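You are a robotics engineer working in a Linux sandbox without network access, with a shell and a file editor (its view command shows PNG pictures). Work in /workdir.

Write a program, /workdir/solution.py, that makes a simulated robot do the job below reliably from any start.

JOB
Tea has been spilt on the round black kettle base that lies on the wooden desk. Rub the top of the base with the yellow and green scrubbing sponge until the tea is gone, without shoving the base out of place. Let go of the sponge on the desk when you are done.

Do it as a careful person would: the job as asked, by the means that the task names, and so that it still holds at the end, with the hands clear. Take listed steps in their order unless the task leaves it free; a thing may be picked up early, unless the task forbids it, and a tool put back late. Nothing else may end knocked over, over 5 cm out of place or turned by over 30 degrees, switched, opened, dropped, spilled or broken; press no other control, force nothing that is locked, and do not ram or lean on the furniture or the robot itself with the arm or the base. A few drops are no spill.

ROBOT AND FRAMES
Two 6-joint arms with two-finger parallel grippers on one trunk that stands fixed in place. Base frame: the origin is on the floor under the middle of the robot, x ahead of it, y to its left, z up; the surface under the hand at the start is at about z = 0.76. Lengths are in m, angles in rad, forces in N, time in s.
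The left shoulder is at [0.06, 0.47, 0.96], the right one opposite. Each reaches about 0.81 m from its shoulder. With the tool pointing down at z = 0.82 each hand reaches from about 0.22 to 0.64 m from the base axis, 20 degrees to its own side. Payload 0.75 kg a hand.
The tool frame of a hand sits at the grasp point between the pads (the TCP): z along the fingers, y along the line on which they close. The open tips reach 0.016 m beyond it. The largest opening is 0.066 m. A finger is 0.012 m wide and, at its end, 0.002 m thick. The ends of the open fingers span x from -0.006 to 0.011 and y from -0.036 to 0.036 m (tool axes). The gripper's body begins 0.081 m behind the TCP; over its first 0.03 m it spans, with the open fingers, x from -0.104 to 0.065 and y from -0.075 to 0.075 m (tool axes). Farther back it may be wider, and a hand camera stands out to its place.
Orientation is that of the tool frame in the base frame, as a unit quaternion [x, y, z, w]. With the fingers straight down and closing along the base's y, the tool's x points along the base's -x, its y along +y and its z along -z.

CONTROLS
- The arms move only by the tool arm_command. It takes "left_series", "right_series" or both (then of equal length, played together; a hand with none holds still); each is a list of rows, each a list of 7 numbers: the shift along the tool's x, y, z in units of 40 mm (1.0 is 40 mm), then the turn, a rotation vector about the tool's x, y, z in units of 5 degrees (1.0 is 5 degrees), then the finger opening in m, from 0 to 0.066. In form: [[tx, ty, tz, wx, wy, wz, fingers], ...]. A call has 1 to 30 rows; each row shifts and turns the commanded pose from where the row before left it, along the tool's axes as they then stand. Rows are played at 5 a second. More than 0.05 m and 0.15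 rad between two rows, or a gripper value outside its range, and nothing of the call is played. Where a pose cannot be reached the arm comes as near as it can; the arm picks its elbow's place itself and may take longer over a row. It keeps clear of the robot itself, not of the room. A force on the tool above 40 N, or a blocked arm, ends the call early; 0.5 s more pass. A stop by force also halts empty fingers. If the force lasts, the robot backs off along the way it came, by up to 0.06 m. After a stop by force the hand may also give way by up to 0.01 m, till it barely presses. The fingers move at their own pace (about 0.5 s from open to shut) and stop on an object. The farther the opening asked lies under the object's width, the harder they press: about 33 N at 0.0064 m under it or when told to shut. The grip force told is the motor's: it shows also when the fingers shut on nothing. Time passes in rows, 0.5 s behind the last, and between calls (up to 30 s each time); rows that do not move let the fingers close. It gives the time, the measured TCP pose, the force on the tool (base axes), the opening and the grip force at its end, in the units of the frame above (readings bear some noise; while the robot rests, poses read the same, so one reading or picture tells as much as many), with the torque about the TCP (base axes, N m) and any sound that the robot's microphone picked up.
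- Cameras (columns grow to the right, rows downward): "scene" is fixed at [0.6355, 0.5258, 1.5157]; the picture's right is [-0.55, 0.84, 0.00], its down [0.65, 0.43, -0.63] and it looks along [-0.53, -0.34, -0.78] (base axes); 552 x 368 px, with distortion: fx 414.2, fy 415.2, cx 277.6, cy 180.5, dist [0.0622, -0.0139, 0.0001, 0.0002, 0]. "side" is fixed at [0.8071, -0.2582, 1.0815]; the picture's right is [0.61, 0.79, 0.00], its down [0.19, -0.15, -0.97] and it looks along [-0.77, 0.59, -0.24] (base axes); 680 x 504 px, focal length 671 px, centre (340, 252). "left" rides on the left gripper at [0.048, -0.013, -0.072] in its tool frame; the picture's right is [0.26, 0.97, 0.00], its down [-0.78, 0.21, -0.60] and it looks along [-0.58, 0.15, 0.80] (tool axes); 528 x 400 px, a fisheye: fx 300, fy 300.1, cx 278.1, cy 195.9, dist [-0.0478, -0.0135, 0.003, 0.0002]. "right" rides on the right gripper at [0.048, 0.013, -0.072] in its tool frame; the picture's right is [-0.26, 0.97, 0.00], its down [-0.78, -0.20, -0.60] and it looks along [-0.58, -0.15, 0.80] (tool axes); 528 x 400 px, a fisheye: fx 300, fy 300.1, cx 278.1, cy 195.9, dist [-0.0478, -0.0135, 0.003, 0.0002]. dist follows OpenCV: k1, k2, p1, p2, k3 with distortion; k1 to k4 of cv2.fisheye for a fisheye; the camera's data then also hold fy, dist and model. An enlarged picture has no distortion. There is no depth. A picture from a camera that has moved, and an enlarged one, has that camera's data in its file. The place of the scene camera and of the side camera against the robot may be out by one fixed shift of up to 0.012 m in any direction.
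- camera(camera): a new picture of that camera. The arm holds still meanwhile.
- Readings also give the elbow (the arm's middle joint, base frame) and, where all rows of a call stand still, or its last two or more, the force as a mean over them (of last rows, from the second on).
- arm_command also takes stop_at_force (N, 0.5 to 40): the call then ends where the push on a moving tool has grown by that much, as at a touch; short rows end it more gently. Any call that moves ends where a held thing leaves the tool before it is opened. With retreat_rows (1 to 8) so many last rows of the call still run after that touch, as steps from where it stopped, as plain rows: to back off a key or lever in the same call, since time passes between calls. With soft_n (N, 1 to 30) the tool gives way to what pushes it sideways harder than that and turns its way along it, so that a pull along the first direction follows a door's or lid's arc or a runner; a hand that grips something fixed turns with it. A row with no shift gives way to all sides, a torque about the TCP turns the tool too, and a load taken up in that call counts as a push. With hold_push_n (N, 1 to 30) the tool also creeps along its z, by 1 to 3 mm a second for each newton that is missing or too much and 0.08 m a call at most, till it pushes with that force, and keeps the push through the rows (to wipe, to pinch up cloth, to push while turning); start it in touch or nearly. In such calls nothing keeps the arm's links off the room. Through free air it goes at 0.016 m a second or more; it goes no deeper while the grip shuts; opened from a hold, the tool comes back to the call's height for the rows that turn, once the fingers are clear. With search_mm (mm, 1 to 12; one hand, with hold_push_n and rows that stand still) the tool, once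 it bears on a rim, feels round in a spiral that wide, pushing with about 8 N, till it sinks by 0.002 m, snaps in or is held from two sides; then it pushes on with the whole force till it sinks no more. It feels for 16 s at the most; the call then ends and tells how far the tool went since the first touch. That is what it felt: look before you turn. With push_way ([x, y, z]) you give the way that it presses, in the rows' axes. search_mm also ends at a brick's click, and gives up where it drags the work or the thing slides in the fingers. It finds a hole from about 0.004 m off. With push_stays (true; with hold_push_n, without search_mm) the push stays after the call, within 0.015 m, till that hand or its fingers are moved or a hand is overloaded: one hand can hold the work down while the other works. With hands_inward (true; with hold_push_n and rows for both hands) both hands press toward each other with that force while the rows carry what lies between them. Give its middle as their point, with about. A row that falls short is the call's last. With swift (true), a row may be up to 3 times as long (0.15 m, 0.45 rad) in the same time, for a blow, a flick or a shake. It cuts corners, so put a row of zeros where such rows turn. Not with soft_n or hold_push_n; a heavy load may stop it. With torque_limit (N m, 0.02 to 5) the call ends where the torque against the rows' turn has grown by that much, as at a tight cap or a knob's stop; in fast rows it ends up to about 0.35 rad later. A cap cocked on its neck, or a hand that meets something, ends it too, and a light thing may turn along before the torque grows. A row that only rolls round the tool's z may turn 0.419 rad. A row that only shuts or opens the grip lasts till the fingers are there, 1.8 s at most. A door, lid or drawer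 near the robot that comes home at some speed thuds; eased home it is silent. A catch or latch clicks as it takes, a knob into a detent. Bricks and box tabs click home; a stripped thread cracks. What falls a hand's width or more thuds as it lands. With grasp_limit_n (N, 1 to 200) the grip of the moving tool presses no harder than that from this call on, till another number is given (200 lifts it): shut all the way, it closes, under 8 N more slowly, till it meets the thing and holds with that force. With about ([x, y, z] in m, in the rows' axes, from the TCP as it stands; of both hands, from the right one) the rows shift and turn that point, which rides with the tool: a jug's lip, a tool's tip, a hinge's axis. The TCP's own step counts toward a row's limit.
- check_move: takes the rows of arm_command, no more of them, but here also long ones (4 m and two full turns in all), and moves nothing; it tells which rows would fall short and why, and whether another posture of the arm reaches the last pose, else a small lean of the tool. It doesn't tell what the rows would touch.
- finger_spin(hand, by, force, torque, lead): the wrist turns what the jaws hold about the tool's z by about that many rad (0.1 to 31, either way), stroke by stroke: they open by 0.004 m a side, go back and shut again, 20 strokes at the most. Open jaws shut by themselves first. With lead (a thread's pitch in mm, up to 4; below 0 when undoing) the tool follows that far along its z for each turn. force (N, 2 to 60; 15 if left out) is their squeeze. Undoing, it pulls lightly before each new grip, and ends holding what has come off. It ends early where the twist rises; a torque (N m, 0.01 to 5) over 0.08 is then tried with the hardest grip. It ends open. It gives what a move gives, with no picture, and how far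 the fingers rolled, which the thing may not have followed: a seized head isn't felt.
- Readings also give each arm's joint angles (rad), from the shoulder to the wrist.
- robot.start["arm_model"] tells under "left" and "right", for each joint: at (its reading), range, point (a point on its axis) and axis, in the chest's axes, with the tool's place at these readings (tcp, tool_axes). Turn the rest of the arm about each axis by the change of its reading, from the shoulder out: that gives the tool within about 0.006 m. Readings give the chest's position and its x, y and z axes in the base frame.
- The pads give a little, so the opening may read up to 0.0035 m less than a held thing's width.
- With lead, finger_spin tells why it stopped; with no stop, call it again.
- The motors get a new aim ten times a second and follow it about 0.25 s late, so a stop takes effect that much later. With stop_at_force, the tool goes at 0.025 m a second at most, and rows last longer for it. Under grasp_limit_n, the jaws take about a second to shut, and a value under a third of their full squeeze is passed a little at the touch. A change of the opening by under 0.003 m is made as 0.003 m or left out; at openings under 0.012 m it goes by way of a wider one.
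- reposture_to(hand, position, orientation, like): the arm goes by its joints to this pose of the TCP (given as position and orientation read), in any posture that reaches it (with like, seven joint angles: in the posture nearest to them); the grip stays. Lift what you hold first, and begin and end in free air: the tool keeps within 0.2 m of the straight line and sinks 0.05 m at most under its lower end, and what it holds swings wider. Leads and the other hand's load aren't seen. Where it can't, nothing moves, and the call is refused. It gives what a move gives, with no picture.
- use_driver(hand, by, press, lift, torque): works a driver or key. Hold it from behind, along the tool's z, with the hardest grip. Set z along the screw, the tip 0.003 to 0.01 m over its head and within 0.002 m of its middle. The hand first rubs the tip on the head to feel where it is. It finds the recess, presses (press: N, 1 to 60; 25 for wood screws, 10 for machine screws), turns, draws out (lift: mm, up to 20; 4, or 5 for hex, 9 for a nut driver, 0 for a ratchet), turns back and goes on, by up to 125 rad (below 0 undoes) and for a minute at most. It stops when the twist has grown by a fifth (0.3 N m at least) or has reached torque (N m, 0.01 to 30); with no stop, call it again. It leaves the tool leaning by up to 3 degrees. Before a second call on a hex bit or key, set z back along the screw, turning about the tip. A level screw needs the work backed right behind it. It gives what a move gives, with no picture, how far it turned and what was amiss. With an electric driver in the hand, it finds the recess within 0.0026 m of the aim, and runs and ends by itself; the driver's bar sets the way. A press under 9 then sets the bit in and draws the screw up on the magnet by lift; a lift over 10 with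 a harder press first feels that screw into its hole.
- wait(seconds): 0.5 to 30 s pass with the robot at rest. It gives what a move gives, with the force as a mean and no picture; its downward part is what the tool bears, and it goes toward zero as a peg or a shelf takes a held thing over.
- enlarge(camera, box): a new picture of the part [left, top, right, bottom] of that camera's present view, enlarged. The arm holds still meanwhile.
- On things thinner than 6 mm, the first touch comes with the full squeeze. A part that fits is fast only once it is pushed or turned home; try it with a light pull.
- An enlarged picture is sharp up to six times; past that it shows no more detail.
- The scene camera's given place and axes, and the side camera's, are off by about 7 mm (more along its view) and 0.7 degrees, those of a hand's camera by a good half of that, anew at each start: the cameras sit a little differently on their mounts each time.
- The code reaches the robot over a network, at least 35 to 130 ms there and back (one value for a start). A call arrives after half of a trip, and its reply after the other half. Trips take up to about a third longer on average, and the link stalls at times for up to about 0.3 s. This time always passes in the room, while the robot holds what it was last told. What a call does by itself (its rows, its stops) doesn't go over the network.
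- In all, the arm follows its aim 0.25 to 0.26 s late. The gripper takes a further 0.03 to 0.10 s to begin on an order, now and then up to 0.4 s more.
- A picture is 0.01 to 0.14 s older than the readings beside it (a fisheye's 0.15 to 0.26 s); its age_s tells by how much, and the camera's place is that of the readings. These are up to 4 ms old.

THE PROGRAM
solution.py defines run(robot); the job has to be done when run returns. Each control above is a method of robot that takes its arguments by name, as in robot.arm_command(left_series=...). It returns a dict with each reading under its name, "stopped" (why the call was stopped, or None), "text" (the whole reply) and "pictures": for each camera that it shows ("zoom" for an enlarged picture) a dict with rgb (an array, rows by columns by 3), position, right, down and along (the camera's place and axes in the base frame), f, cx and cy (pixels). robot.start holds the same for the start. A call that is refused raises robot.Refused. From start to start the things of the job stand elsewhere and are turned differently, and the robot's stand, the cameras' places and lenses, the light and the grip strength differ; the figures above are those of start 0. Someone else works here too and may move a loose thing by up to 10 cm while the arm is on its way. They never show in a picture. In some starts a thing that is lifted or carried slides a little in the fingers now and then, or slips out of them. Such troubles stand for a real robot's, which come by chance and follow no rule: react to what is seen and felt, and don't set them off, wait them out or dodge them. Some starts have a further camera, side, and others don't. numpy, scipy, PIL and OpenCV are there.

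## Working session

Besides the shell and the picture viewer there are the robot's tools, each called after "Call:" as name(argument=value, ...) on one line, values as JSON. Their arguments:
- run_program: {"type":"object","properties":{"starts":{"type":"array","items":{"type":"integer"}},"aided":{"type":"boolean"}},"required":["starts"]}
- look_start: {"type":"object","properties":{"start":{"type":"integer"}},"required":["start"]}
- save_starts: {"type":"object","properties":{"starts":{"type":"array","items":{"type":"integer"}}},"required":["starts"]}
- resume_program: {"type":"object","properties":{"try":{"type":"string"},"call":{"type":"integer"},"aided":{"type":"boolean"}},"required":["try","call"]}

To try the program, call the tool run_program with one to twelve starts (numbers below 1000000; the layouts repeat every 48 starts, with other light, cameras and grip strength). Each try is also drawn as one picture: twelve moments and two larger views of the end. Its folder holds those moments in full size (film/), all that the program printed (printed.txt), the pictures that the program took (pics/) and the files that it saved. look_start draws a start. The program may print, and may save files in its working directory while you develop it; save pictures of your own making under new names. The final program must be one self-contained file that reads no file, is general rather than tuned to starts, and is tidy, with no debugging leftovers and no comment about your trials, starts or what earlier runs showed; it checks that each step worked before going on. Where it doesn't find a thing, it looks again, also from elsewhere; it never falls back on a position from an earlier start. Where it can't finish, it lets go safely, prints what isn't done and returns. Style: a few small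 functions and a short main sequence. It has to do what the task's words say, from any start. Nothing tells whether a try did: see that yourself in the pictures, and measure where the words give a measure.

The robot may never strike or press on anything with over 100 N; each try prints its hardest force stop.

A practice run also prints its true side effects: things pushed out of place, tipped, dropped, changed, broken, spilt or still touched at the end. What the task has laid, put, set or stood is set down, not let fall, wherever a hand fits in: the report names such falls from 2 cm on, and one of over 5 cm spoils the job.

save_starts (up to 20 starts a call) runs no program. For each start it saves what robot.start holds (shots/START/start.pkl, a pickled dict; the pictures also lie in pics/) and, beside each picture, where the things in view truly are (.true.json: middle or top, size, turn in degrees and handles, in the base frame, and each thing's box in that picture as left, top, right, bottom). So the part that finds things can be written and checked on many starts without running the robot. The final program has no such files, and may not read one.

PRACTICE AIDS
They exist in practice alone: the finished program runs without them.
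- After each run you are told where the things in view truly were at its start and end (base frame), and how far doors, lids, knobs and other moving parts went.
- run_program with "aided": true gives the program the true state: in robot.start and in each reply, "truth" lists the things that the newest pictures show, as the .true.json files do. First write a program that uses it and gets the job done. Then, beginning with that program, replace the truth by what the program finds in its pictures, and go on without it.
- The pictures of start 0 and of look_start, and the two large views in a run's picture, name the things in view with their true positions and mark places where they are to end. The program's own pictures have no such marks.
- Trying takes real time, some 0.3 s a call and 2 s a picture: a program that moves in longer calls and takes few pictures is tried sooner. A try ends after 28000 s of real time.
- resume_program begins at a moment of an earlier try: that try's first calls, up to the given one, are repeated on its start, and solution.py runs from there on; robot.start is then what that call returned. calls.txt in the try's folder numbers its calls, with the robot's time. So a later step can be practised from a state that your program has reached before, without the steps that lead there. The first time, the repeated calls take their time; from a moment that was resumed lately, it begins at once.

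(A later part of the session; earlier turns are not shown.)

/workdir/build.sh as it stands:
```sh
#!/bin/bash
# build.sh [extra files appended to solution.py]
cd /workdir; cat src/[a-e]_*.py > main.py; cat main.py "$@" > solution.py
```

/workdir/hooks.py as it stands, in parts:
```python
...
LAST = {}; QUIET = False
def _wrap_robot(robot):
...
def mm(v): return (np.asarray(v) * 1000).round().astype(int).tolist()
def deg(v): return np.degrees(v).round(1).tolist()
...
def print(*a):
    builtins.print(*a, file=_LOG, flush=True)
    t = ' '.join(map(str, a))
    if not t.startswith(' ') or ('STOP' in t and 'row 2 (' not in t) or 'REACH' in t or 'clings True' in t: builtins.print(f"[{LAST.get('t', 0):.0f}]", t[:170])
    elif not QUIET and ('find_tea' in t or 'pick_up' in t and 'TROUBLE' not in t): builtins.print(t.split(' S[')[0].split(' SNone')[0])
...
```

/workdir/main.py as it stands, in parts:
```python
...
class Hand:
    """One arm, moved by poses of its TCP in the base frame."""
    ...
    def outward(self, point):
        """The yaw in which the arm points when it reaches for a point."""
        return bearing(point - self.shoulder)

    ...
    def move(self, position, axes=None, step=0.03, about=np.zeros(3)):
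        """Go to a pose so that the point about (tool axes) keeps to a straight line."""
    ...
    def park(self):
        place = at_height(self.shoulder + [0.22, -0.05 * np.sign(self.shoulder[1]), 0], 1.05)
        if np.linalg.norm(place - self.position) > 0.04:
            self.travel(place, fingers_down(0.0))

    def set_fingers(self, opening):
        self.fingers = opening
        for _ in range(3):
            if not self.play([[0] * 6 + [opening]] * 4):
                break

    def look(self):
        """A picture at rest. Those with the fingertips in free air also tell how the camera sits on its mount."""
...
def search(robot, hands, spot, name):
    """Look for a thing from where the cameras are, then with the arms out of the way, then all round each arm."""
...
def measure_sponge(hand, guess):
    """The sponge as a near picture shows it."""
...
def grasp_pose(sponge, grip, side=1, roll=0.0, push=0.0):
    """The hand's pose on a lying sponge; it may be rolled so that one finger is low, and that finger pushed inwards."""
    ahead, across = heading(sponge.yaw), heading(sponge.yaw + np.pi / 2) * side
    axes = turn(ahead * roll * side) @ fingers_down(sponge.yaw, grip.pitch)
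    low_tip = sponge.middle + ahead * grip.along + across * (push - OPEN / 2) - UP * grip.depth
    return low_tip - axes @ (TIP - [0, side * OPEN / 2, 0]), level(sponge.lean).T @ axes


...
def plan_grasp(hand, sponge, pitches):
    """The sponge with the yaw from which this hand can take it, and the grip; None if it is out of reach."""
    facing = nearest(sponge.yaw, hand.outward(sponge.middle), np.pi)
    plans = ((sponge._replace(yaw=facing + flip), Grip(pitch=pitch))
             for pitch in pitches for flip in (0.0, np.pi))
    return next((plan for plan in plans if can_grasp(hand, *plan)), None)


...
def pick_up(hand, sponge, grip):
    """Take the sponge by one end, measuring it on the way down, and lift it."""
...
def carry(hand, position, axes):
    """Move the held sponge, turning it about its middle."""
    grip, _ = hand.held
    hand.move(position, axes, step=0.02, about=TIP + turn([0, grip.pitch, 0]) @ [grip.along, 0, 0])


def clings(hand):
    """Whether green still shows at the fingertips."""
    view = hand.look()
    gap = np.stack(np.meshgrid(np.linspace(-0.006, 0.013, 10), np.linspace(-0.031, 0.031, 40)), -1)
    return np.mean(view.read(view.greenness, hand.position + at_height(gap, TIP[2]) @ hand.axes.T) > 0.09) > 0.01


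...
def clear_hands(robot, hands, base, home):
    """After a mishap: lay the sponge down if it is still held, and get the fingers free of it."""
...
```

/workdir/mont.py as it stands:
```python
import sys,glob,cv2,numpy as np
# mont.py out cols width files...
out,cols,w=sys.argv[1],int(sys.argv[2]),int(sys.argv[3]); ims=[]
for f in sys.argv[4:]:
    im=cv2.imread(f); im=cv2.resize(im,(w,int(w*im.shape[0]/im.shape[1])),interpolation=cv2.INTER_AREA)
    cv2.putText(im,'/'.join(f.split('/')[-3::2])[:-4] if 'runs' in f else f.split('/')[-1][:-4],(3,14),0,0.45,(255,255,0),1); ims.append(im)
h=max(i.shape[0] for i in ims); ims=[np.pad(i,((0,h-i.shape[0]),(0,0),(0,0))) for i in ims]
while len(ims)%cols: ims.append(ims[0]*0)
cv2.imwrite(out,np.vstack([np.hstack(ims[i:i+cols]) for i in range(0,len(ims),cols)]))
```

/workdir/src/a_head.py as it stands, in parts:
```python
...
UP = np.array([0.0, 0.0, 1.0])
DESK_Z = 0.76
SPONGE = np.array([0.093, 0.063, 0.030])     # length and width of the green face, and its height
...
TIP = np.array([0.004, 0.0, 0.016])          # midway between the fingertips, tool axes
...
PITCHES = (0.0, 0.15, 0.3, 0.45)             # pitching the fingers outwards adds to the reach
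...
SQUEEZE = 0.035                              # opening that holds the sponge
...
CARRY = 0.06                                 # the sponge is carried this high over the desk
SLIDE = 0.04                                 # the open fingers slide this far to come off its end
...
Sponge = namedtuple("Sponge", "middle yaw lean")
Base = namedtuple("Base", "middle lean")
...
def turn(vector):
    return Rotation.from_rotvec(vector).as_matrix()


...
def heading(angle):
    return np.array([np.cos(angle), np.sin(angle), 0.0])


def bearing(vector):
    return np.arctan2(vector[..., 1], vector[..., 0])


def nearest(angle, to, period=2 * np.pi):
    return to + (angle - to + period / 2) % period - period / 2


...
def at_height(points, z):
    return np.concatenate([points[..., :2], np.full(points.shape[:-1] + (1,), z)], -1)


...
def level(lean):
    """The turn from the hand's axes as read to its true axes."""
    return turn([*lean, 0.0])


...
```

Call:
run_program(starts=[3,5,11,22], aided=true)

```text
start 3: the program crashed; ended at 188 s after 143 calls; force stops 1, the hardest at 40 N; side effects: none; picture: runs/024_start3/film.png
truly, at the start (base frame, m): sponge middle [0.29, 0.03, 0.776]; gooseneck holder middle [0.493, 0.389, 0.801], turned -90.0 degrees; soldering iron middle [0.591, 0.463, 0.869], turned -6.0 degrees; kettle base middle [0.44, 0.12, 0.771], turned -90.0 degrees; usb stick middle [0.534, 0.449, 0.764], turned 110.0 degrees; parts bag middle [0.635, 0.29, 0.77], turned -75.0 degrees; iron cord middle [0.604, 0.127, 0.795]; small measuring cup middle [0.625, 0.415, 0.785], turned -90.0 degrees; needle-nose pliers middle [0.456, 0.498, 0.765], turned -140.0 degrees; cordless drill trigger middle [0.74, 0.357, 0.935], slid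 to -0.0 (shut 0.0, open 0.008); screwdriver middle [0.667, 0.506, 1.055], turned -90.0 degrees; cordless drill middle [0.74, 0.334, 0.885], turned 180.0 degrees; soldering station power switch middle [0.61, -0.154, 0.819], turned to -12.0 degrees (shut -12.0, open 12.0); drill chuck middle [0.74, 0.427, 0.982], turned to -0.0 degrees (shut 0.0, open 360.0); soldering station heat dial middle [0.606, -0.116, 0.788], turned to 0.0 degrees (shut 0.0, open 180.0); solder reel middle [0.562, -0.21, 0.796], turned -90.0 degrees
truly, at the end (base frame, m): sponge middle [0.31, 0.095, 0.776]; gooseneck holder middle [0.493, 0.389, 0.801], turned -90.0 degrees; needle-nose pliers middle [0.456, 0.498, 0.765], turned -140.0 degrees; soldering iron middle [0.591, 0.463, 0.869], turned -6.0 degrees; flux brush middle [0.515, -0.51, 0.769], turned -90.0 degrees; usb stick middle [0.534, 0.449, 0.764], turned 110.0 degrees; lithium cell middle [0.548, -0.431, 0.769], turned -85.0 degrees; screwdriver middle [0.667, 0.506, 1.055], turned -90.0 degrees; test cradle clamp middle [0.6, -0.543, 0.847], turned to 105.0 degrees (shut 0.0, open 105.0); paint marker middle [0.666, 0.546, 1.021], turned -90.0 degrees; needle-nose pliers middle [0.658, 0.585, 1.026], turned -88.0 degrees; driver board middle [0.555, -0.31, 0.764], turned -82.0 degrees; iron stand middle [0.603, 0.518, 0.826], turned -90.0 degrees; lithium cell middle [0.61, -0.441, 0.769], turned -85.0 degrees; small measuring cup middle [0.625, 0.415, 0.785], turned -90.0 degrees; kettle base middle [0.44, 0.12, 0.771], turned -90.0 degrees
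truly, parts that move: cordless drill trigger slides from 0 (shut) to 8 (open) mm: -0 at the start, -0 to -0 on the way, -0 at the end; soldering station power switch turns from -12 (shut) to 12 (open) degrees: -12 at the start, -12 to -12 on the way, -12 at the end; drill chuck turns from 0 (shut) to 360 (open) degrees: -0 at the start, -0 to -0 on the way, -0 at the end; soldering station heat dial turns from 0 (shut) to 180 (open) degrees: 0 at the start, 0 to 0 on the way, 0 at the end; test cradle clamp turns from 0 (shut) to 105 (open) degrees: 105 at the start, 105 to 105 on the way, 105 at the end
[65] R sq0.052 grip[27, 25, 0] F3.2,3.9 droop-1 at_open z776 cling False moved[0, 0, 0]
[118] R sq0.046 grip[25, 22, 150] F4.9,5.4 droop0 at_open z776 cling False moved[1, -1, 0]
[171]  t171 clings True S[291, 77, 792, 823] B([440, 120], -90.0)
[171] R sq0.04 grip[20, 29, 150] F7.6,6.8 droop0 at_open z776 cling True moved[35, 7, 16]
[177]  t177 clings True S[310, 96, 784, 807] B([440, 120], -90.0)
[181]    STOP stopped in row 4 (right hand): the force on the tool passed its limit at 40 N (the readings are from after the
[181] T 0.04 the right arm stopped: stopped in row 4 (right hand): the force on the tool passed its limit at 40 N (the readings are from after the stop); the commanded pose is 
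Traceback (most recent call last):
  File "solution.py", line 869, in run
    pick_up(hand, *plan)
    ~~~~~~~^^^^^^^^^^^^^
TypeError: Value after * must be an iterable, not NoneType

start 5: the program ran to its end; ended at 312 s after 237 calls; force stops 0; side effects: none; picture: runs/024_start5/film.png
truly, at the start (base frame, m): sponge middle [0.284, -0.046, 0.776]; soldering iron middle [0.541, 0.463, 0.869], turned -6.0 degrees; soldering station power switch middle [0.56, -0.154, 0.819], turned to -12.0 degrees (shut -12.0, open 12.0); soldering station heat dial middle [0.556, -0.116, 0.788], turned to 0.0 degrees (shut 0.0, open 180.0); gooseneck holder middle [0.443, 0.389, 0.801], turned -90.0 degrees; kettle base middle [0.39, 0.12, 0.771], turned -90.0 degrees; solder reel middle [0.512, -0.21, 0.796], turned -90.0 degrees; cordless drill trigger middle [0.69, 0.357, 0.935], slid to -0.0 (shut 0.0, open 0.008); iron cord middle [0.554, 0.127, 0.795]; parts bag middle [0.585, 0.29, 0.77], turned -75.0 degrees; drill chuck middle [0.69, 0.427, 0.982], turned to -0.0 degrees (shut 0.0, open 360.0); usb stick middle [0.484, 0.449, 0.764], turned 110.0 degrees; soldering station middle [0.623, -0.11, 0.805], turned -90.0 degrees; small measuring cup middle [0.575, 0.415, 0.785], turned -90.0 degrees; cordless drill middle [0.69, 0.334, 0.885], turned 180.0 degrees; driver board middle [0.505, -0.31, 0.764], turned -82.0 degrees
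truly, at the end (base frame, m): sponge middle [0.291, -0.039, 0.776]; kettle base middle [0.39, 0.12, 0.771], turned -90.0 degrees; iron cord middle [0.554, 0.127, 0.795]; soldering station heat dial middle [0.556, -0.116, 0.788], turned to 0.0 degrees (shut 0.0, open 180.0); soldering station power switch middle [0.56, -0.154, 0.819], turned to -12.0 degrees (shut -12.0, open 12.0); solder reel middle [0.512, -0.21, 0.796], turned -90.0 degrees; gooseneck holder middle [0.443, 0.389, 0.801], turned -90.0 degrees; soldering iron middle [0.541, 0.463, 0.869], turned -6.0 degrees; needle-nose pliers middle [0.406, 0.498, 0.765], turned -140.0 degrees; soldering station middle [0.623, -0.11, 0.805], turned -90.0 degrees; screwdriver middle [0.617, 0.506, 1.055], turned -90.0 degrees; usb stick middle [0.484, 0.449, 0.764], turned 110.0 degrees; paint marker middle [0.616, 0.546, 1.021], turned -90.0 degrees; needle-nose pliers middle [0.608, 0.585, 1.026], turned -88.0 degrees; parts bag middle [0.585, 0.29, 0.77], turned -75.0 degrees; driver board middle [0.505, -0.31, 0.764], turned -82.0 degrees
truly, parts that move: soldering station power switch turns from -12 (shut) to 12 (open) degrees: -12 at the start, -12 to -12 on the way, -12 at the end; soldering station heat dial turns from 0 (shut) to 180 (open) degrees: 0 at the start, 0 to 0 on the way, 0 at the end; cordless drill trigger slides from 0 (shut) to 8 (open) mm: -0 at the start, -0 to -0 on the way, -0 at the end; drill chuck turns from 0 (shut) to 360 (open) degrees: -0 at the start, -0 to -0 on the way, -0 at the end
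[24]    STOP stopped in row 4 (right hand): the held thing left the tool; the commanded pose is now the measured one
[57]  t57 clings True S[307, -2, 798, 836] B([390, 120], -90.0)
[57] R sq0.052 grip[30, 25, 0] F4.1,3.9 droop-1 at_open z776 cling True moved[40, -1, 22]
[82]    STOP stopped in row 1 (right hand): the held thing left the tool; the commanded pose is now the measured one
[114] R sq0.046 grip[22, 24, 0] F5.3,5.7 droop-2 at_open z776 cling False moved[0, 0, 0]
[164] R sq0.04 grip[25, 25, 0] F6.0,7.0 droop1 at_open z776 cling False moved[0, 0, 0]
[214] R sq0.052 grip[24, 26, 0] F3.9,3.9 droop-1 at_open z776 cling False moved[0, 0, 0]
[264] R sq0.046 grip[21, 27, 0] F5.6,6.4 droop-1 at_open z776 cling False moved[0, 0, 0]
[280]    STOP stopped in row 1 (right hand): the held thing left the tool; the commanded pose is now the measured one
[312] R sq0.04 grip[25, 24, 0] F7.0,7.1 droop0 at_open z776 cling False moved[1, 0, 0]

start 11: the program ran to its end; ended at 301 s after 234 calls; force stops 0; side effects: none; picture: runs/024_start11/film.png
truly, at the start (base frame, m): sponge middle [0.373, -0.135, 0.776]; kettle base middle [0.39, 0.07, 0.771], turned -90.0 degrees; iron cord middle [0.554, 0.077, 0.795]; soldering station power switch middle [0.56, -0.204, 0.819], turned to -12.0 degrees (shut -12.0, open 12.0); solder reel middle [0.512, -0.26, 0.796], turned -90.0 degrees; parts bag middle [0.585, 0.24, 0.77], turned -75.0 degrees; soldering station heat dial middle [0.556, -0.166, 0.788], turned to 0.0 degrees (shut 0.0, open 180.0); gooseneck holder middle [0.443, 0.339, 0.801], turned -90.0 degrees; soldering iron middle [0.541, 0.413, 0.869], turned -6.0 degrees; driver board middle [0.505, -0.36, 0.764], turned -82.0 degrees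; soldering station middle [0.623, -0.16, 0.805], turned -90.0 degrees; cordless drill trigger middle [0.69, 0.307, 0.935], slid to -0.0 (shut 0.0, open 0.008); cordless drill middle [0.69, 0.284, 0.885], turned 180.0 degrees; usb stick middle [0.484, 0.399, 0.764], turned 110.0 degrees; small measuring cup middle [0.575, 0.365, 0.785], turned -90.0 degrees; plywood tag middle [0.595, -0.37, 0.762], turned -96.0 degrees
truly, at the end (base frame, m): sponge middle [0.383, -0.152, 0.776]; soldering station heat dial middle [0.556, -0.166, 0.788], turned to 0.0 degrees (shut 0.0, open 180.0); soldering station power switch middle [0.56, -0.204, 0.819], turned to -12.0 degrees (shut -12.0, open 12.0); kettle base middle [0.39, 0.07, 0.771], turned -90.0 degrees; solder reel middle [0.512, -0.26, 0.796], turned -90.0 degrees; soldering station middle [0.623, -0.16, 0.805], turned -90.0 degrees; iron cord middle [0.554, 0.077, 0.795]; driver board middle [0.505, -0.36, 0.764], turned -82.0 degrees; needle-nose pliers middle [0.406, 0.448, 0.765], turned -140.0 degrees; soldering iron middle [0.541, 0.413, 0.869], turned -6.0 degrees; gooseneck holder middle [0.443, 0.339, 0.801], turned -90.0 degrees; plywood tag middle [0.595, -0.37, 0.762], turned -96.0 degrees; screwdriver middle [0.617, 0.456, 1.055], turned -90.0 degrees; needle-nose pliers middle [0.608, 0.535, 1.026], turned -88.0 degrees; paint marker middle [0.616, 0.496, 1.021], turned -90.0 degrees; usb stick middle [0.484, 0.399, 0.764], turned 110.0 degrees
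truly, parts that move: soldering station power switch turns from -12 (shut) to 12 (open) degrees: -12 at the start, -12 to -12 on the way, -12 at the end; soldering station heat dial turns from 0 (shut) to 180 (open) degrees: 0 at the start, 0 to 0 on the way, 0 at the end; cordless drill trigger slides from 0 (shut) to 8 (open) mm: -0 at the start, -0 to -0 on the way, -0 at the end
[53] R sq0.052 grip[31, 23, 0] F3.5,2.8 droop-2 at_open z776 cling False moved[0, 0, 0]
[105] R sq0.046 grip[31, 24, 0] F4.8,4.3 droop-1 at_open z776 cling False moved[0, 0, 0]
[153] R sq0.04 grip[27, 25, 0] F6.2,5.7 droop-1 at_open z776 cling False moved[1, 1, 0]
[204] R sq0.052 grip[26, 23, 0] F3.4,4.0 droop-2 at_open z776 cling False moved[0, 0, 0]
[252] R sq0.046 grip[27, 24, 0] F4.2,4.4 droop-1 at_open z776 cling False moved[0, 0, 0]
[270]    STOP stopped in row 3 (right hand): the held thing left the tool; the commanded pose is now the measured one
[301] R sq0.04 grip[28, 20, 0] F5.3,5.6 droop-1 at_open z776 cling False moved[1, 1, 0]

start 22: the program ran to its end; ended at 303 s after 231 calls; force stops 0; side effects: none; picture: runs/024_start22/film.png
truly, at the start (base frame, m): sponge middle [0.387, -0.119, 0.776]; kettle base middle [0.54, 0.17, 0.771], turned -90.0 degrees
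truly, at the end (base frame, m): sponge middle [0.397, -0.125, 0.776]; solder reel middle [0.662, -0.16, 0.796], turned -90.0 degrees; soldering station heat dial middle [0.706, -0.066, 0.788], turned to 0.0 degrees (shut 0.0, open 180.0); soldering station power switch middle [0.71, -0.104, 0.819], turned to -12.0 degrees (shut -12.0, open 12.0); kettle base middle [0.54, 0.17, 0.771], turned -90.0 degrees; driver board middle [0.655, -0.26, 0.764], turned -82.0 degrees; soldering station middle [0.773, -0.06, 0.805], turned -90.0 degrees; plywood tag middle [0.745, -0.27, 0.762], turned -96.0 degrees; iron cord middle [0.704, 0.177, 0.795]; lithium cell middle [0.648, -0.381, 0.769], turned -85.0 degrees; gooseneck holder middle [0.593, 0.439, 0.801], turned -90.0 degrees; lithium cell middle [0.71, -0.391, 0.769], turned -85.0 degrees; needle-nose pliers middle [0.556, 0.548, 0.765], turned -140.0 degrees; flux brush middle [0.615, -0.46, 0.769], turned -90.0 degrees
truly, parts that move: soldering station power switch turns from -12 (shut) to 12 (open) degrees: -12 at the start, -12 to -12 on the way, -12 at the end; soldering station heat dial turns from 0 (shut) to 180 (open) degrees: 0 at the start, 0 to 0 on the way, 0 at the end
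[52] R sq0.052 grip[31, 22, 0] F3.4,3.3 droop0 at_open z776 cling False moved[4, 0, 0]
[103] R sq0.046 grip[29, 23, 0] F4.8,4.4 droop1 at_open z776 cling False moved[1, 1, 0]
[153] R sq0.04 grip[24, 26, 0] F6.7,6.2 droop0 at_open z776 cling False moved[0, 0, 0]
[172]    STOP stopped in row 6 (right hand): the held thing left the tool; the commanded pose is now the measured one
[202] R sq0.052 grip[26, 20, 0] F4.4,3.8 droop-1 at_open z776 cling False moved[0, 0, 0]
[252] R sq0.046 grip[28, 23, 0] F5.6,5.5 droop1 at_open z776 cling False moved[0, 0, 0]
[269]    STOP stopped in row 3 (right hand): the held thing left the tool; the commanded pose is now the measured one
[302] R sq0.04 grip[26, 22, 0] F6.2,5.7 droop0 at_open z776 cling False moved[0, 0, 0]
```

```bash
cd /workdir && head -22 runs/024_start5/log.txt | cut -c1-170; ls runs/024_start5/pics/*right.png | head -14 | xargs -n1 basename | tr '\n' ' '; echo; grep -n "t1[2-8]" runs/024_start3/log.txt | cut -c1-170;  ls runs/024_start3/pics/*right.png | xargs -n1 basename | tr '\n' ' '
```

```text
 t11 fit_sponge [286, -41, 791] 97 [4.2, 3.7] e0.31 n140 S[284, -46, 776, 792] B([390, 120], -90.0)
 t14 fit_sponge [285, -39, 795] 98 [1.8, 3.9] e0.35 n216 S[284, -46, 776, 792] B([390, 120], -90.0)
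 t20 fit_sponge [293, -41, 791] 86 [2.7, 4.0] e0.37 n147 S[290, -45, 776, 792] B([390, 120], -90.0)
 t22 fit_sponge [292, -42, 791] 85 [2.1, 3.2] e0.39 n144 S[290, -46, 776, 792] B([390, 120], -90.0)
   STOP stopped in row 4 (right hand): the held thing left the tool; the commanded pose is now the measured one
 t28 pick_up right [30, 25, 0] 3.6 shift[6, -6, 0] S[290, -48, 832, 848] B([390, 120], -90.0)
 t57 clings True S[307, -2, 798, 836] B([390, 120], -90.0)
R sq0.052 grip[30, 25, 0] F4.1,3.9 droop-1 at_open z776 cling True moved[40, -1, 22]
 t64 clings False S[290, -36, 776, 792] B([390, 120], -90.0)
 t69 fit_sponge [292, -33, 790] 58 [3.1, 3.2] e0.32 n156 S[290, -36, 776, 792] B([390, 120], -90.0)
 t72 fit_sponge [290, -36, 788] 58 [2.8, 2.8] e0.35 n196 S[290, -36, 776, 792] B([390, 120], -90.0)
 t74 fit_sponge [290, -36, 787] 58 [2.9, 2.8] e0.30 n214 S[290, -36, 776, 792] B([390, 120], -90.0)
 t80 fit_sponge [285, -30, 790] 64 [2.9, 3.8] e0.47 n142 S[283, -34, 776, 792] B([390, 120], -90.0)
   STOP stopped in row 1 (right hand): the held thing left the tool; the commanded pose is now the measured one
 t85 pick_up right [22, 24, 0] 5.4 shift[6, -7, 0] S[280, -34, 830, 847] B([390, 120], -90.0)
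 t114 clings False S[290, -40, 776, 792] B([390, 120], -90.0)
R sq0.046 grip[22, 24, 0] F5.3,5.7 droop-2 at_open z776 cling False moved[0, 0, 0]
 t120 fit_sponge [291, -36, 791] 64 [3.5, 3.7] e0.30 n158 S[290, -40, 776, 792] B([390, 120], -90.0)
 t122 fit_sponge [290, -39, 788] 64 [3.1, 2.8] e0.34 n198 S[290, -40, 776, 792] B([390, 120], -90.0)
 t124 fit_sponge [290, -40, 788] 64 [2.9, 2.6] e0.31 n217 S[290, -40, 776, 792] B([390, 120], -90.0)
 t130 fit_sponge [285, -37, 791] 68 [2.3, 3.1] e0.44 n142 S[283, -40, 776, 792] B([390, 120], -90.0)
   STOP stopped in row 2 (right hand): the held thing left the tool; the commanded pose is now the measured one
000_right.png 008_right.png 013_right.png 017_right.png 021_right.png 024_right.png 030_right.png 041_right.png 046_right.png 049_right.png 055_right.png 063_right.png 067_right.png 070_right.png 
1: t14 fit_sponge [290, 35, 791] 1 [-0.1, -4.5] e0.52 n151 S[290, 30, 776, 792] B([440, 120], -90.0)
2: t17 fit_sponge [291, 32, 795] 180 [-1.6, -1.2] e0.47 n211 S[290, 30, 776, 792] B([440, 120], -90.0)
18: t126 fit_sponge [273, 42, 792] 70 [-1.1, -1.8] e0.37 n162 S[277, 43, 776, 792] B([440, 120], -90.0)
19: t129 fit_sponge [273, 41, 789] 70 [-0.3, -1.5] e0.37 n168 S[277, 43, 776, 792] B([440, 120], -90.0)
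20: t131 fit_sponge [273, 40, 789] 70 [-0.6, -1.2] e0.39 n205 S[277, 43, 776, 792] B([440, 120], -90.0)
21: t137 fit_sponge [279, 40, 791] 66 [-1.3, -1.3] e0.52 n136 S[280, 41, 776, 792] B([440, 120], -90.0)
23: t142 pick_up right [20, 29, 150] 7.8 shift[4, 0, -5] S[279, 40, 833, 850] B([440, 120], -90.0)
24: t171 clings True S[291, 77, 792, 823] B([440, 120], -90.0)
26: t177 clings True S[310, 96, 784, 807] B([440, 120], -90.0)
000_right.png 008_right.png 014_right.png 018_right.png 021_right.png 025_right.png 028_right.png 034_right.png 045_right.png 050_right.png 054_right.png 061_right.png 067_right.png 070_right.png 074_right.png 078_right.png 084_right.png 095_right.png 099_right.png 103_right.png 110_right.png 116_right.png 119_right.png 122_right.png 126_right.png 132_right.png 142_right.png 146_right.png 150_right.png 155_right.png 167_right.png 
```

```bash
cd /workdir && P=runs/024_start5/pics; Q=runs/024_start3/pics; python3 mont.py my/a.png 5 400 $P/024_right.png $P/030_right.png $P/041_right.png $P/046_right.png $P/049_right.png $Q/126_right.png $Q/132_right.png $Q/142_right.png $Q/146_right.png $Q/150_right.png
```

```text
(no output)
```

View /workdir/my/a.png

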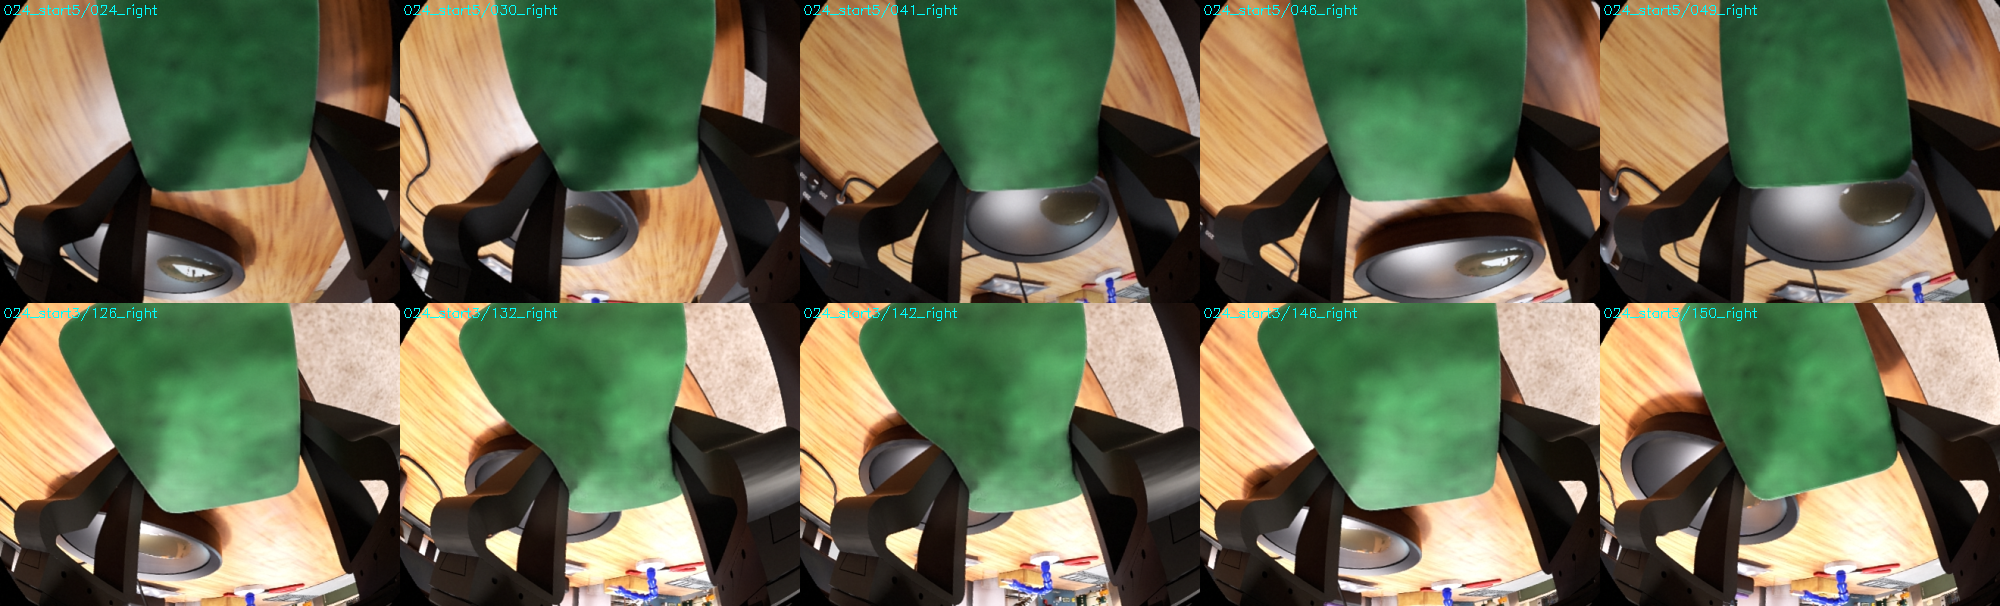

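```bash
cd /workdir && cat > x2.py <<'E'

QUIET = True
def run(robot):
    global SQUEEZE, OPEN
    robot = _wrap_robot(robot)
    hands = [Hand(robot, "left"), Hand(robot, "right")]
    hand = hands[1]; hands[0].park(); SQUEEZE = 0.048; home = None
    for op, var in [(o, v) for o in (0.0645, 0.062) for v in 'BCDEA']:
        try:
            OPEN = 0.066
            robot.camera(camera='scene'); s = LAST['sponge']
            if s['top_z'] > 0.797: print('not flat'); return
            sponge = search(robot, hands, spot_sponge, "sponge")
            plan = plan_grasp(hand, sponge, PITCHES)
            pick_up(hand, plan[0], plan[1]._replace(depth=0.019, along=0.028))
            grip, lean = hand.held
            if home is None: home = plan[0].middle
            yaw = hand.outward(home)
            place = Sponge(at_height(home, DESK_Z + SPONGE[2]), yaw, lean)
            position, axes = grasp_pose(place, grip)
            carry(hand, position + UP * CARRY, axes)
            hand.move(position - UP * 0.001, axes, step=0.008)
            hand.set_fingers(OPEN); hand.held = None
            OPEN = op; hand.set_fingers(op)
            hand.look(); s0 = np.array(LAST['sponge']['centre']); o0, q0 = hand.opening, hand.squeeze
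            position, axes = hand.position, hand.axes
            fwd = heading(yaw); room = 0.030 - grip.depth; far = 0.052 - grip.along
            if var == 'A': hand.move(position + fwd * SLIDE + UP * 0.035, axes, step=0.006)
            if var == 'B': hand.move(position + fwd * far - UP * room, axes, step=0.004)
            if var == 'C': hand.move(position + fwd * far, axes, step=0.004)
            if var in 'DE':
                r = axes @ turn([0, 0.35 if var == 'D' else -0.35, 0]); p = position + (axes - r) @ TIP
                hand.move(p, r, about=TIP); hand.move(p + fwd * far - UP * room, r, step=0.004)
            z1 = hand.position[2]; hand.look(); s1 = np.array(LAST['sponge']['centre'])
            if var != 'A': hand.move(hand.position + fwd * 0.012 + UP * 0.04, axes, step=0.006)
            hand.look(); s2 = np.array(LAST['sponge']['centre'])
            OPEN = 0.066; hand.set_fingers(OPEN)
            print(f"R {var} op{o0},{q0} grip{mm(grip)} dz{mm(z1 - position[2])} moved{mm((s1 - s0) @ turn(UP * yaw))} {mm((s2 - s0) @ turn(UP * yaw))}")
            if clings(hand):
                hand.move(hand.position - UP * 0.03, axes, step=0.006); hand.move(hand.position + fwd * 0.03 - UP * 0.006, step=0.005);  hand.move(hand.position + UP * 0.04, step=0.008)
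        except Trouble as e:
            print('T', var, e); OPEN = 0.066
            clear_hands(robot, hands, Base(np.array([0.5, 0.3, 0.78]), np.zeros(2)), home)
E
./build.sh hooks.py x2.py
```

```text
(no output)
```

Call:
run_program(starts=[11,22], aided=true)

```text
start 11: the program ran to its end; ended at 324 s after 311 calls; force stops 0; side effects: sponge tipped; picture: runs/025_start11/film.png
truly, at the start (base frame, m): sponge middle [0.373, -0.135, 0.776]; kettle base middle [0.39, 0.07, 0.771], turned -90.0 degrees; iron cord middle [0.554, 0.077, 0.795]; soldering station power switch middle [0.56, -0.204, 0.819], turned to -12.0 degrees (shut -12.0, open 12.0); solder reel middle [0.512, -0.26, 0.796], turned -90.0 degrees; parts bag middle [0.585, 0.24, 0.77], turned -75.0 degrees; soldering station heat dial middle [0.556, -0.166, 0.788], turned to 0.0 degrees (shut 0.0, open 180.0); gooseneck holder middle [0.443, 0.339, 0.801], turned -90.0 degrees; soldering iron middle [0.541, 0.413, 0.869], turned -6.0 degrees; driver board middle [0.505, -0.36, 0.764], turned -82.0 degrees; soldering station middle [0.623, -0.16, 0.805], turned -90.0 degrees; cordless drill trigger middle [0.69, 0.307, 0.935], slid to -0.0 (shut 0.0, open 0.008); cordless drill middle [0.69, 0.284, 0.885], turned 180.0 degrees; usb stick middle [0.484, 0.399, 0.764], turned 110.0 degrees; small measuring cup middle [0.575, 0.365, 0.785], turned -90.0 degrees; plywood tag middle [0.595, -0.37, 0.762], turned -96.0 degrees
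truly, at the end (base frame, m): sponge middle [0.411, -0.125, 0.793]; soldering station heat dial middle [0.556, -0.166, 0.788], turned to 0.0 degrees (shut 0.0, open 180.0); soldering station power switch middle [0.56, -0.204, 0.819], turned to -12.0 degrees (shut -12.0, open 12.0); kettle base middle [0.39, 0.07, 0.771], turned -90.0 degrees; iron cord middle [0.554, 0.077, 0.795]; soldering station middle [0.623, -0.16, 0.805], turned -90.0 degrees; solder reel middle [0.512, -0.26, 0.796], turned -90.0 degrees; driver board middle [0.505, -0.36, 0.764], turned -82.0 degrees; needle-nose pliers middle [0.406, 0.448, 0.765], turned -140.0 degrees; soldering iron middle [0.541, 0.413, 0.869], turned -6.0 degrees; gooseneck holder middle [0.443, 0.339, 0.801], turned -90.0 degrees; plywood tag middle [0.595, -0.37, 0.762], turned -96.0 degrees; screwdriver middle [0.617, 0.456, 1.055], turned -90.0 degrees; parts bag middle [0.585, 0.24, 0.77], turned -75.0 degrees; needle-nose pliers middle [0.608, 0.535, 1.026], turned -88.0 degrees; paint marker middle [0.616, 0.496, 1.021], turned -90.0 degrees
truly, parts that move: soldering station power switch turns from -12 (shut) to 12 (open) degrees: -12 at the start, -12 to -12 on the way, -12 at the end; soldering station heat dial turns from 0 (shut) to 180 (open) degrees: 0 at the start, 0 to 0 on the way, 0 at the end; cordless drill trigger slides from 0 (shut) to 8 (open) mm: -0 at the start, -0 to -0 on the way, -0 at the end
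[41] R B op0.0632,0.3 grip[36, 22, 0] dz-4 moved[14, 1, 0] [25, 2, 20]
[42]  t42 clings True S[410, -127, 776, 792] B([390, 70], -90.0)
[82] R C op0.0661,0.2 grip[31, 20, 0] dz4 moved[0, 0, 0] [0, 0, 0]
[118] R D op0.0661,0.1 grip[29, 21, 0] dz-7 moved[1, 1, 0] [1, 1, 0]
[159] R E op0.0661,0.0 grip[32, 21, 0] dz-6 moved[18, -6, 0] [30, -2, 46]
[160]  t160 clings True S[408, -126, 786, 813] B([390, 70], -90.0)
[196] R A op0.0661,0.1 grip[26, 24, 0] dz37 moved[0, 0, 0] [0, 0, 0]
[234] R B op0.0623,0.5 grip[30, 17, 0] dz-10 moved[17, 0, 2] [29, -1, 38]
[235]  t235 clings True S[408, -130, 782, 803] B([390, 70], -90.0)
[275] R C op0.0623,1.7 grip[30, 19, 0] dz2 moved[23, 1, 1] [35, -1, 36]
[276]  t276 clings True S[409, -126, 788, 817] B([390, 70], -90.0)
[317] R D op0.0621,0.9 grip[28, 22, 0] dz-6 moved[23, 1, 1] [37, 0, 21]
[318]  t318 clings True S[414, -122, 776, 792] B([390, 70], -90.0)
[324] not flat

start 22: the program ran to its end; ended at 160 s after 151 calls; force stops 0; side effects: sponge is still touched; picture: runs/025_start22/film.png
truly, at the start (base frame, m): sponge middle [0.387, -0.119, 0.776]; kettle base middle [0.54, 0.17, 0.771], turned -90.0 degrees
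truly, at the end (base frame, m): sponge middle [0.433, -0.086, 0.802]; solder reel middle [0.662, -0.16, 0.796], turned -90.0 degrees; kettle base middle [0.54, 0.17, 0.771], turned -90.0 degrees; soldering station heat dial middle [0.706, -0.066, 0.788], turned to 0.0 degrees (shut 0.0, open 180.0); soldering station power switch middle [0.71, -0.104, 0.819], turned to -12.0 degrees (shut -12.0, open 12.0); driver board middle [0.655, -0.26, 0.764], turned -82.0 degrees; soldering station middle [0.773, -0.06, 0.805], turned -90.0 degrees; iron cord middle [0.704, 0.177, 0.795]; plywood tag middle [0.745, -0.27, 0.762], turned -96.0 degrees; lithium cell middle [0.648, -0.381, 0.769], turned -85.0 degrees; gooseneck holder middle [0.593, 0.439, 0.801], turned -90.0 degrees; needle-nose pliers middle [0.556, 0.548, 0.765], turned -140.0 degrees; lithium cell middle [0.71, -0.391, 0.769], turned -85.0 degrees; flux brush middle [0.615, -0.46, 0.769], turned -90.0 degrees
truly, parts that move: soldering station power switch turns from -12 (shut) to 12 (open) degrees: -12 at the start, -12 to -12 on the way, -12 at the end; soldering station heat dial turns from 0 (shut) to 180 (open) degrees: 0 at the start, 0 to 0 on the way, 0 at the end
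[41] R B op0.063,1.2 grip[37, 19, 0] dz-8 moved[6, -1, 0] [6, -1, 0]
[78] R C op0.0658,0.1 grip[31, 18, 0] dz-1 moved[0, 0, 0] [0, 0, 0]
[98]    STOP stopped in row 4 (right hand): the held thing left the tool; the commanded pose is now the measured one
[117] R D op0.0661,0.1 grip[27, 19, 0] dz98 moved[1, 0, 0] [1, 0, 0]
[154] R E op0.0658,0.2 grip[29, 17, 0] dz-10 moved[16, -2, 0] [25, 0, 25]
[155]  t155 clings True S[413, -107, 801, 830] B([540, 170], -90.0)
[160] not flat
```

```bash
cd /workdir && cat > x2.py <<'E'

QUIET = True
def rel(hand, place):
    s = measure_sponge(hand, place)
    axes = level(s.lean) @ hand.axes
    tip = hand.position + axes @ TIP
    along, across, height = (tip - s.middle) @ turn(UP * s.yaw)
    roll = np.arcsin(axes[2, 1]); dy = nearest(bearing(axes[:, 1]) - np.pi / 2 - s.yaw, 0)
    return s, (along, across, height), roll, dy

def run(robot):
    global SQUEEZE, OPEN
    robot = _wrap_robot(robot)
    hands = [Hand(robot, "left"), Hand(robot, "right")]
    hand = hands[1]; hands[0].park(); SQUEEZE = 0.048; home = None
    rng = np.random.default_rng(int(robot.start['right_position'][0] * 1e4))
    sponge = search(robot, hands, spot_sponge, "sponge")
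    for k in range(14):
        try:
            plan = plan_grasp(hand, sponge, PITCHES)
            pick_up(hand, plan[0], plan[1]._replace(depth=0.021, along=0.026, pitch=[0, 0.2][k % 2]))
            grip, lean = hand.held
            if home is None: home = plan[0].middle
            yaw = hand.outward(home) + rng.uniform(-1, 1)
            sponge = place = Sponge(at_height(home, DESK_Z + SPONGE[2]), yaw, lean)
            position, axes = grasp_pose(place, grip)
            err = rng.uniform(-0.09, 0.09); axes = turn(heading(yaw) * err) @ axes
            carry(hand, position + UP * CARRY, axes)
            hand.move(position - UP * 0.001, axes, step=0.008)
            hand.set_fingers(OPEN); hand.held = None
            out = f"R p{grip.pitch} e{deg(err)}"
            for attempt in range(3):
                s, r, roll, dy = rel(hand, place); s0 = np.array(LAST['sponge']['centre'])
                if attempt:
                    position, axes = grasp_pose(s, grip._replace(along=r[0]))
                    hand.move(position, axes); hand.move(position - heading(yaw) * 0.025, axes, step=0.005)
                    s, r, roll, dy = rel(hand, place); s0 = np.array(LAST['sponge']['centre'])
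                hand.move(hand.position + heading(yaw) * (0.056 - r[0]), step=0.005)
                hand.look(); d = (np.array(LAST['sponge']['centre']) - s0) @ turn(UP * yaw)
                out += f" | {mm(r)} roll{deg(roll)} yaw{deg(dy)} mv{mm(d[0])}"
                if d[0] < 0.008: break
            print(out)
            hand.move(hand.position + heading(yaw) * 0.005 + UP * 0.04, step=0.008)
        except Trouble as e:
            print('T', e)
            clear_hands(robot, hands, Base(np.array([0.5, 0.3, 0.78]), np.zeros(2)), home)
            robot.camera(camera='scene')
            if LAST['sponge']['top_z'] > 0.797: print('not flat'); return
            sponge = search(robot, hands, spot_sponge, "sponge")
E
sed -i "s/or ('STOP' in t and 'row 2 (' not in t)/or ('STOP' in t and 'held thing' not in t)/; s/t\[:170\]/t[:230]/" hooks.py; ./build.sh hooks.py x2.py
```

```text
(no output)
```

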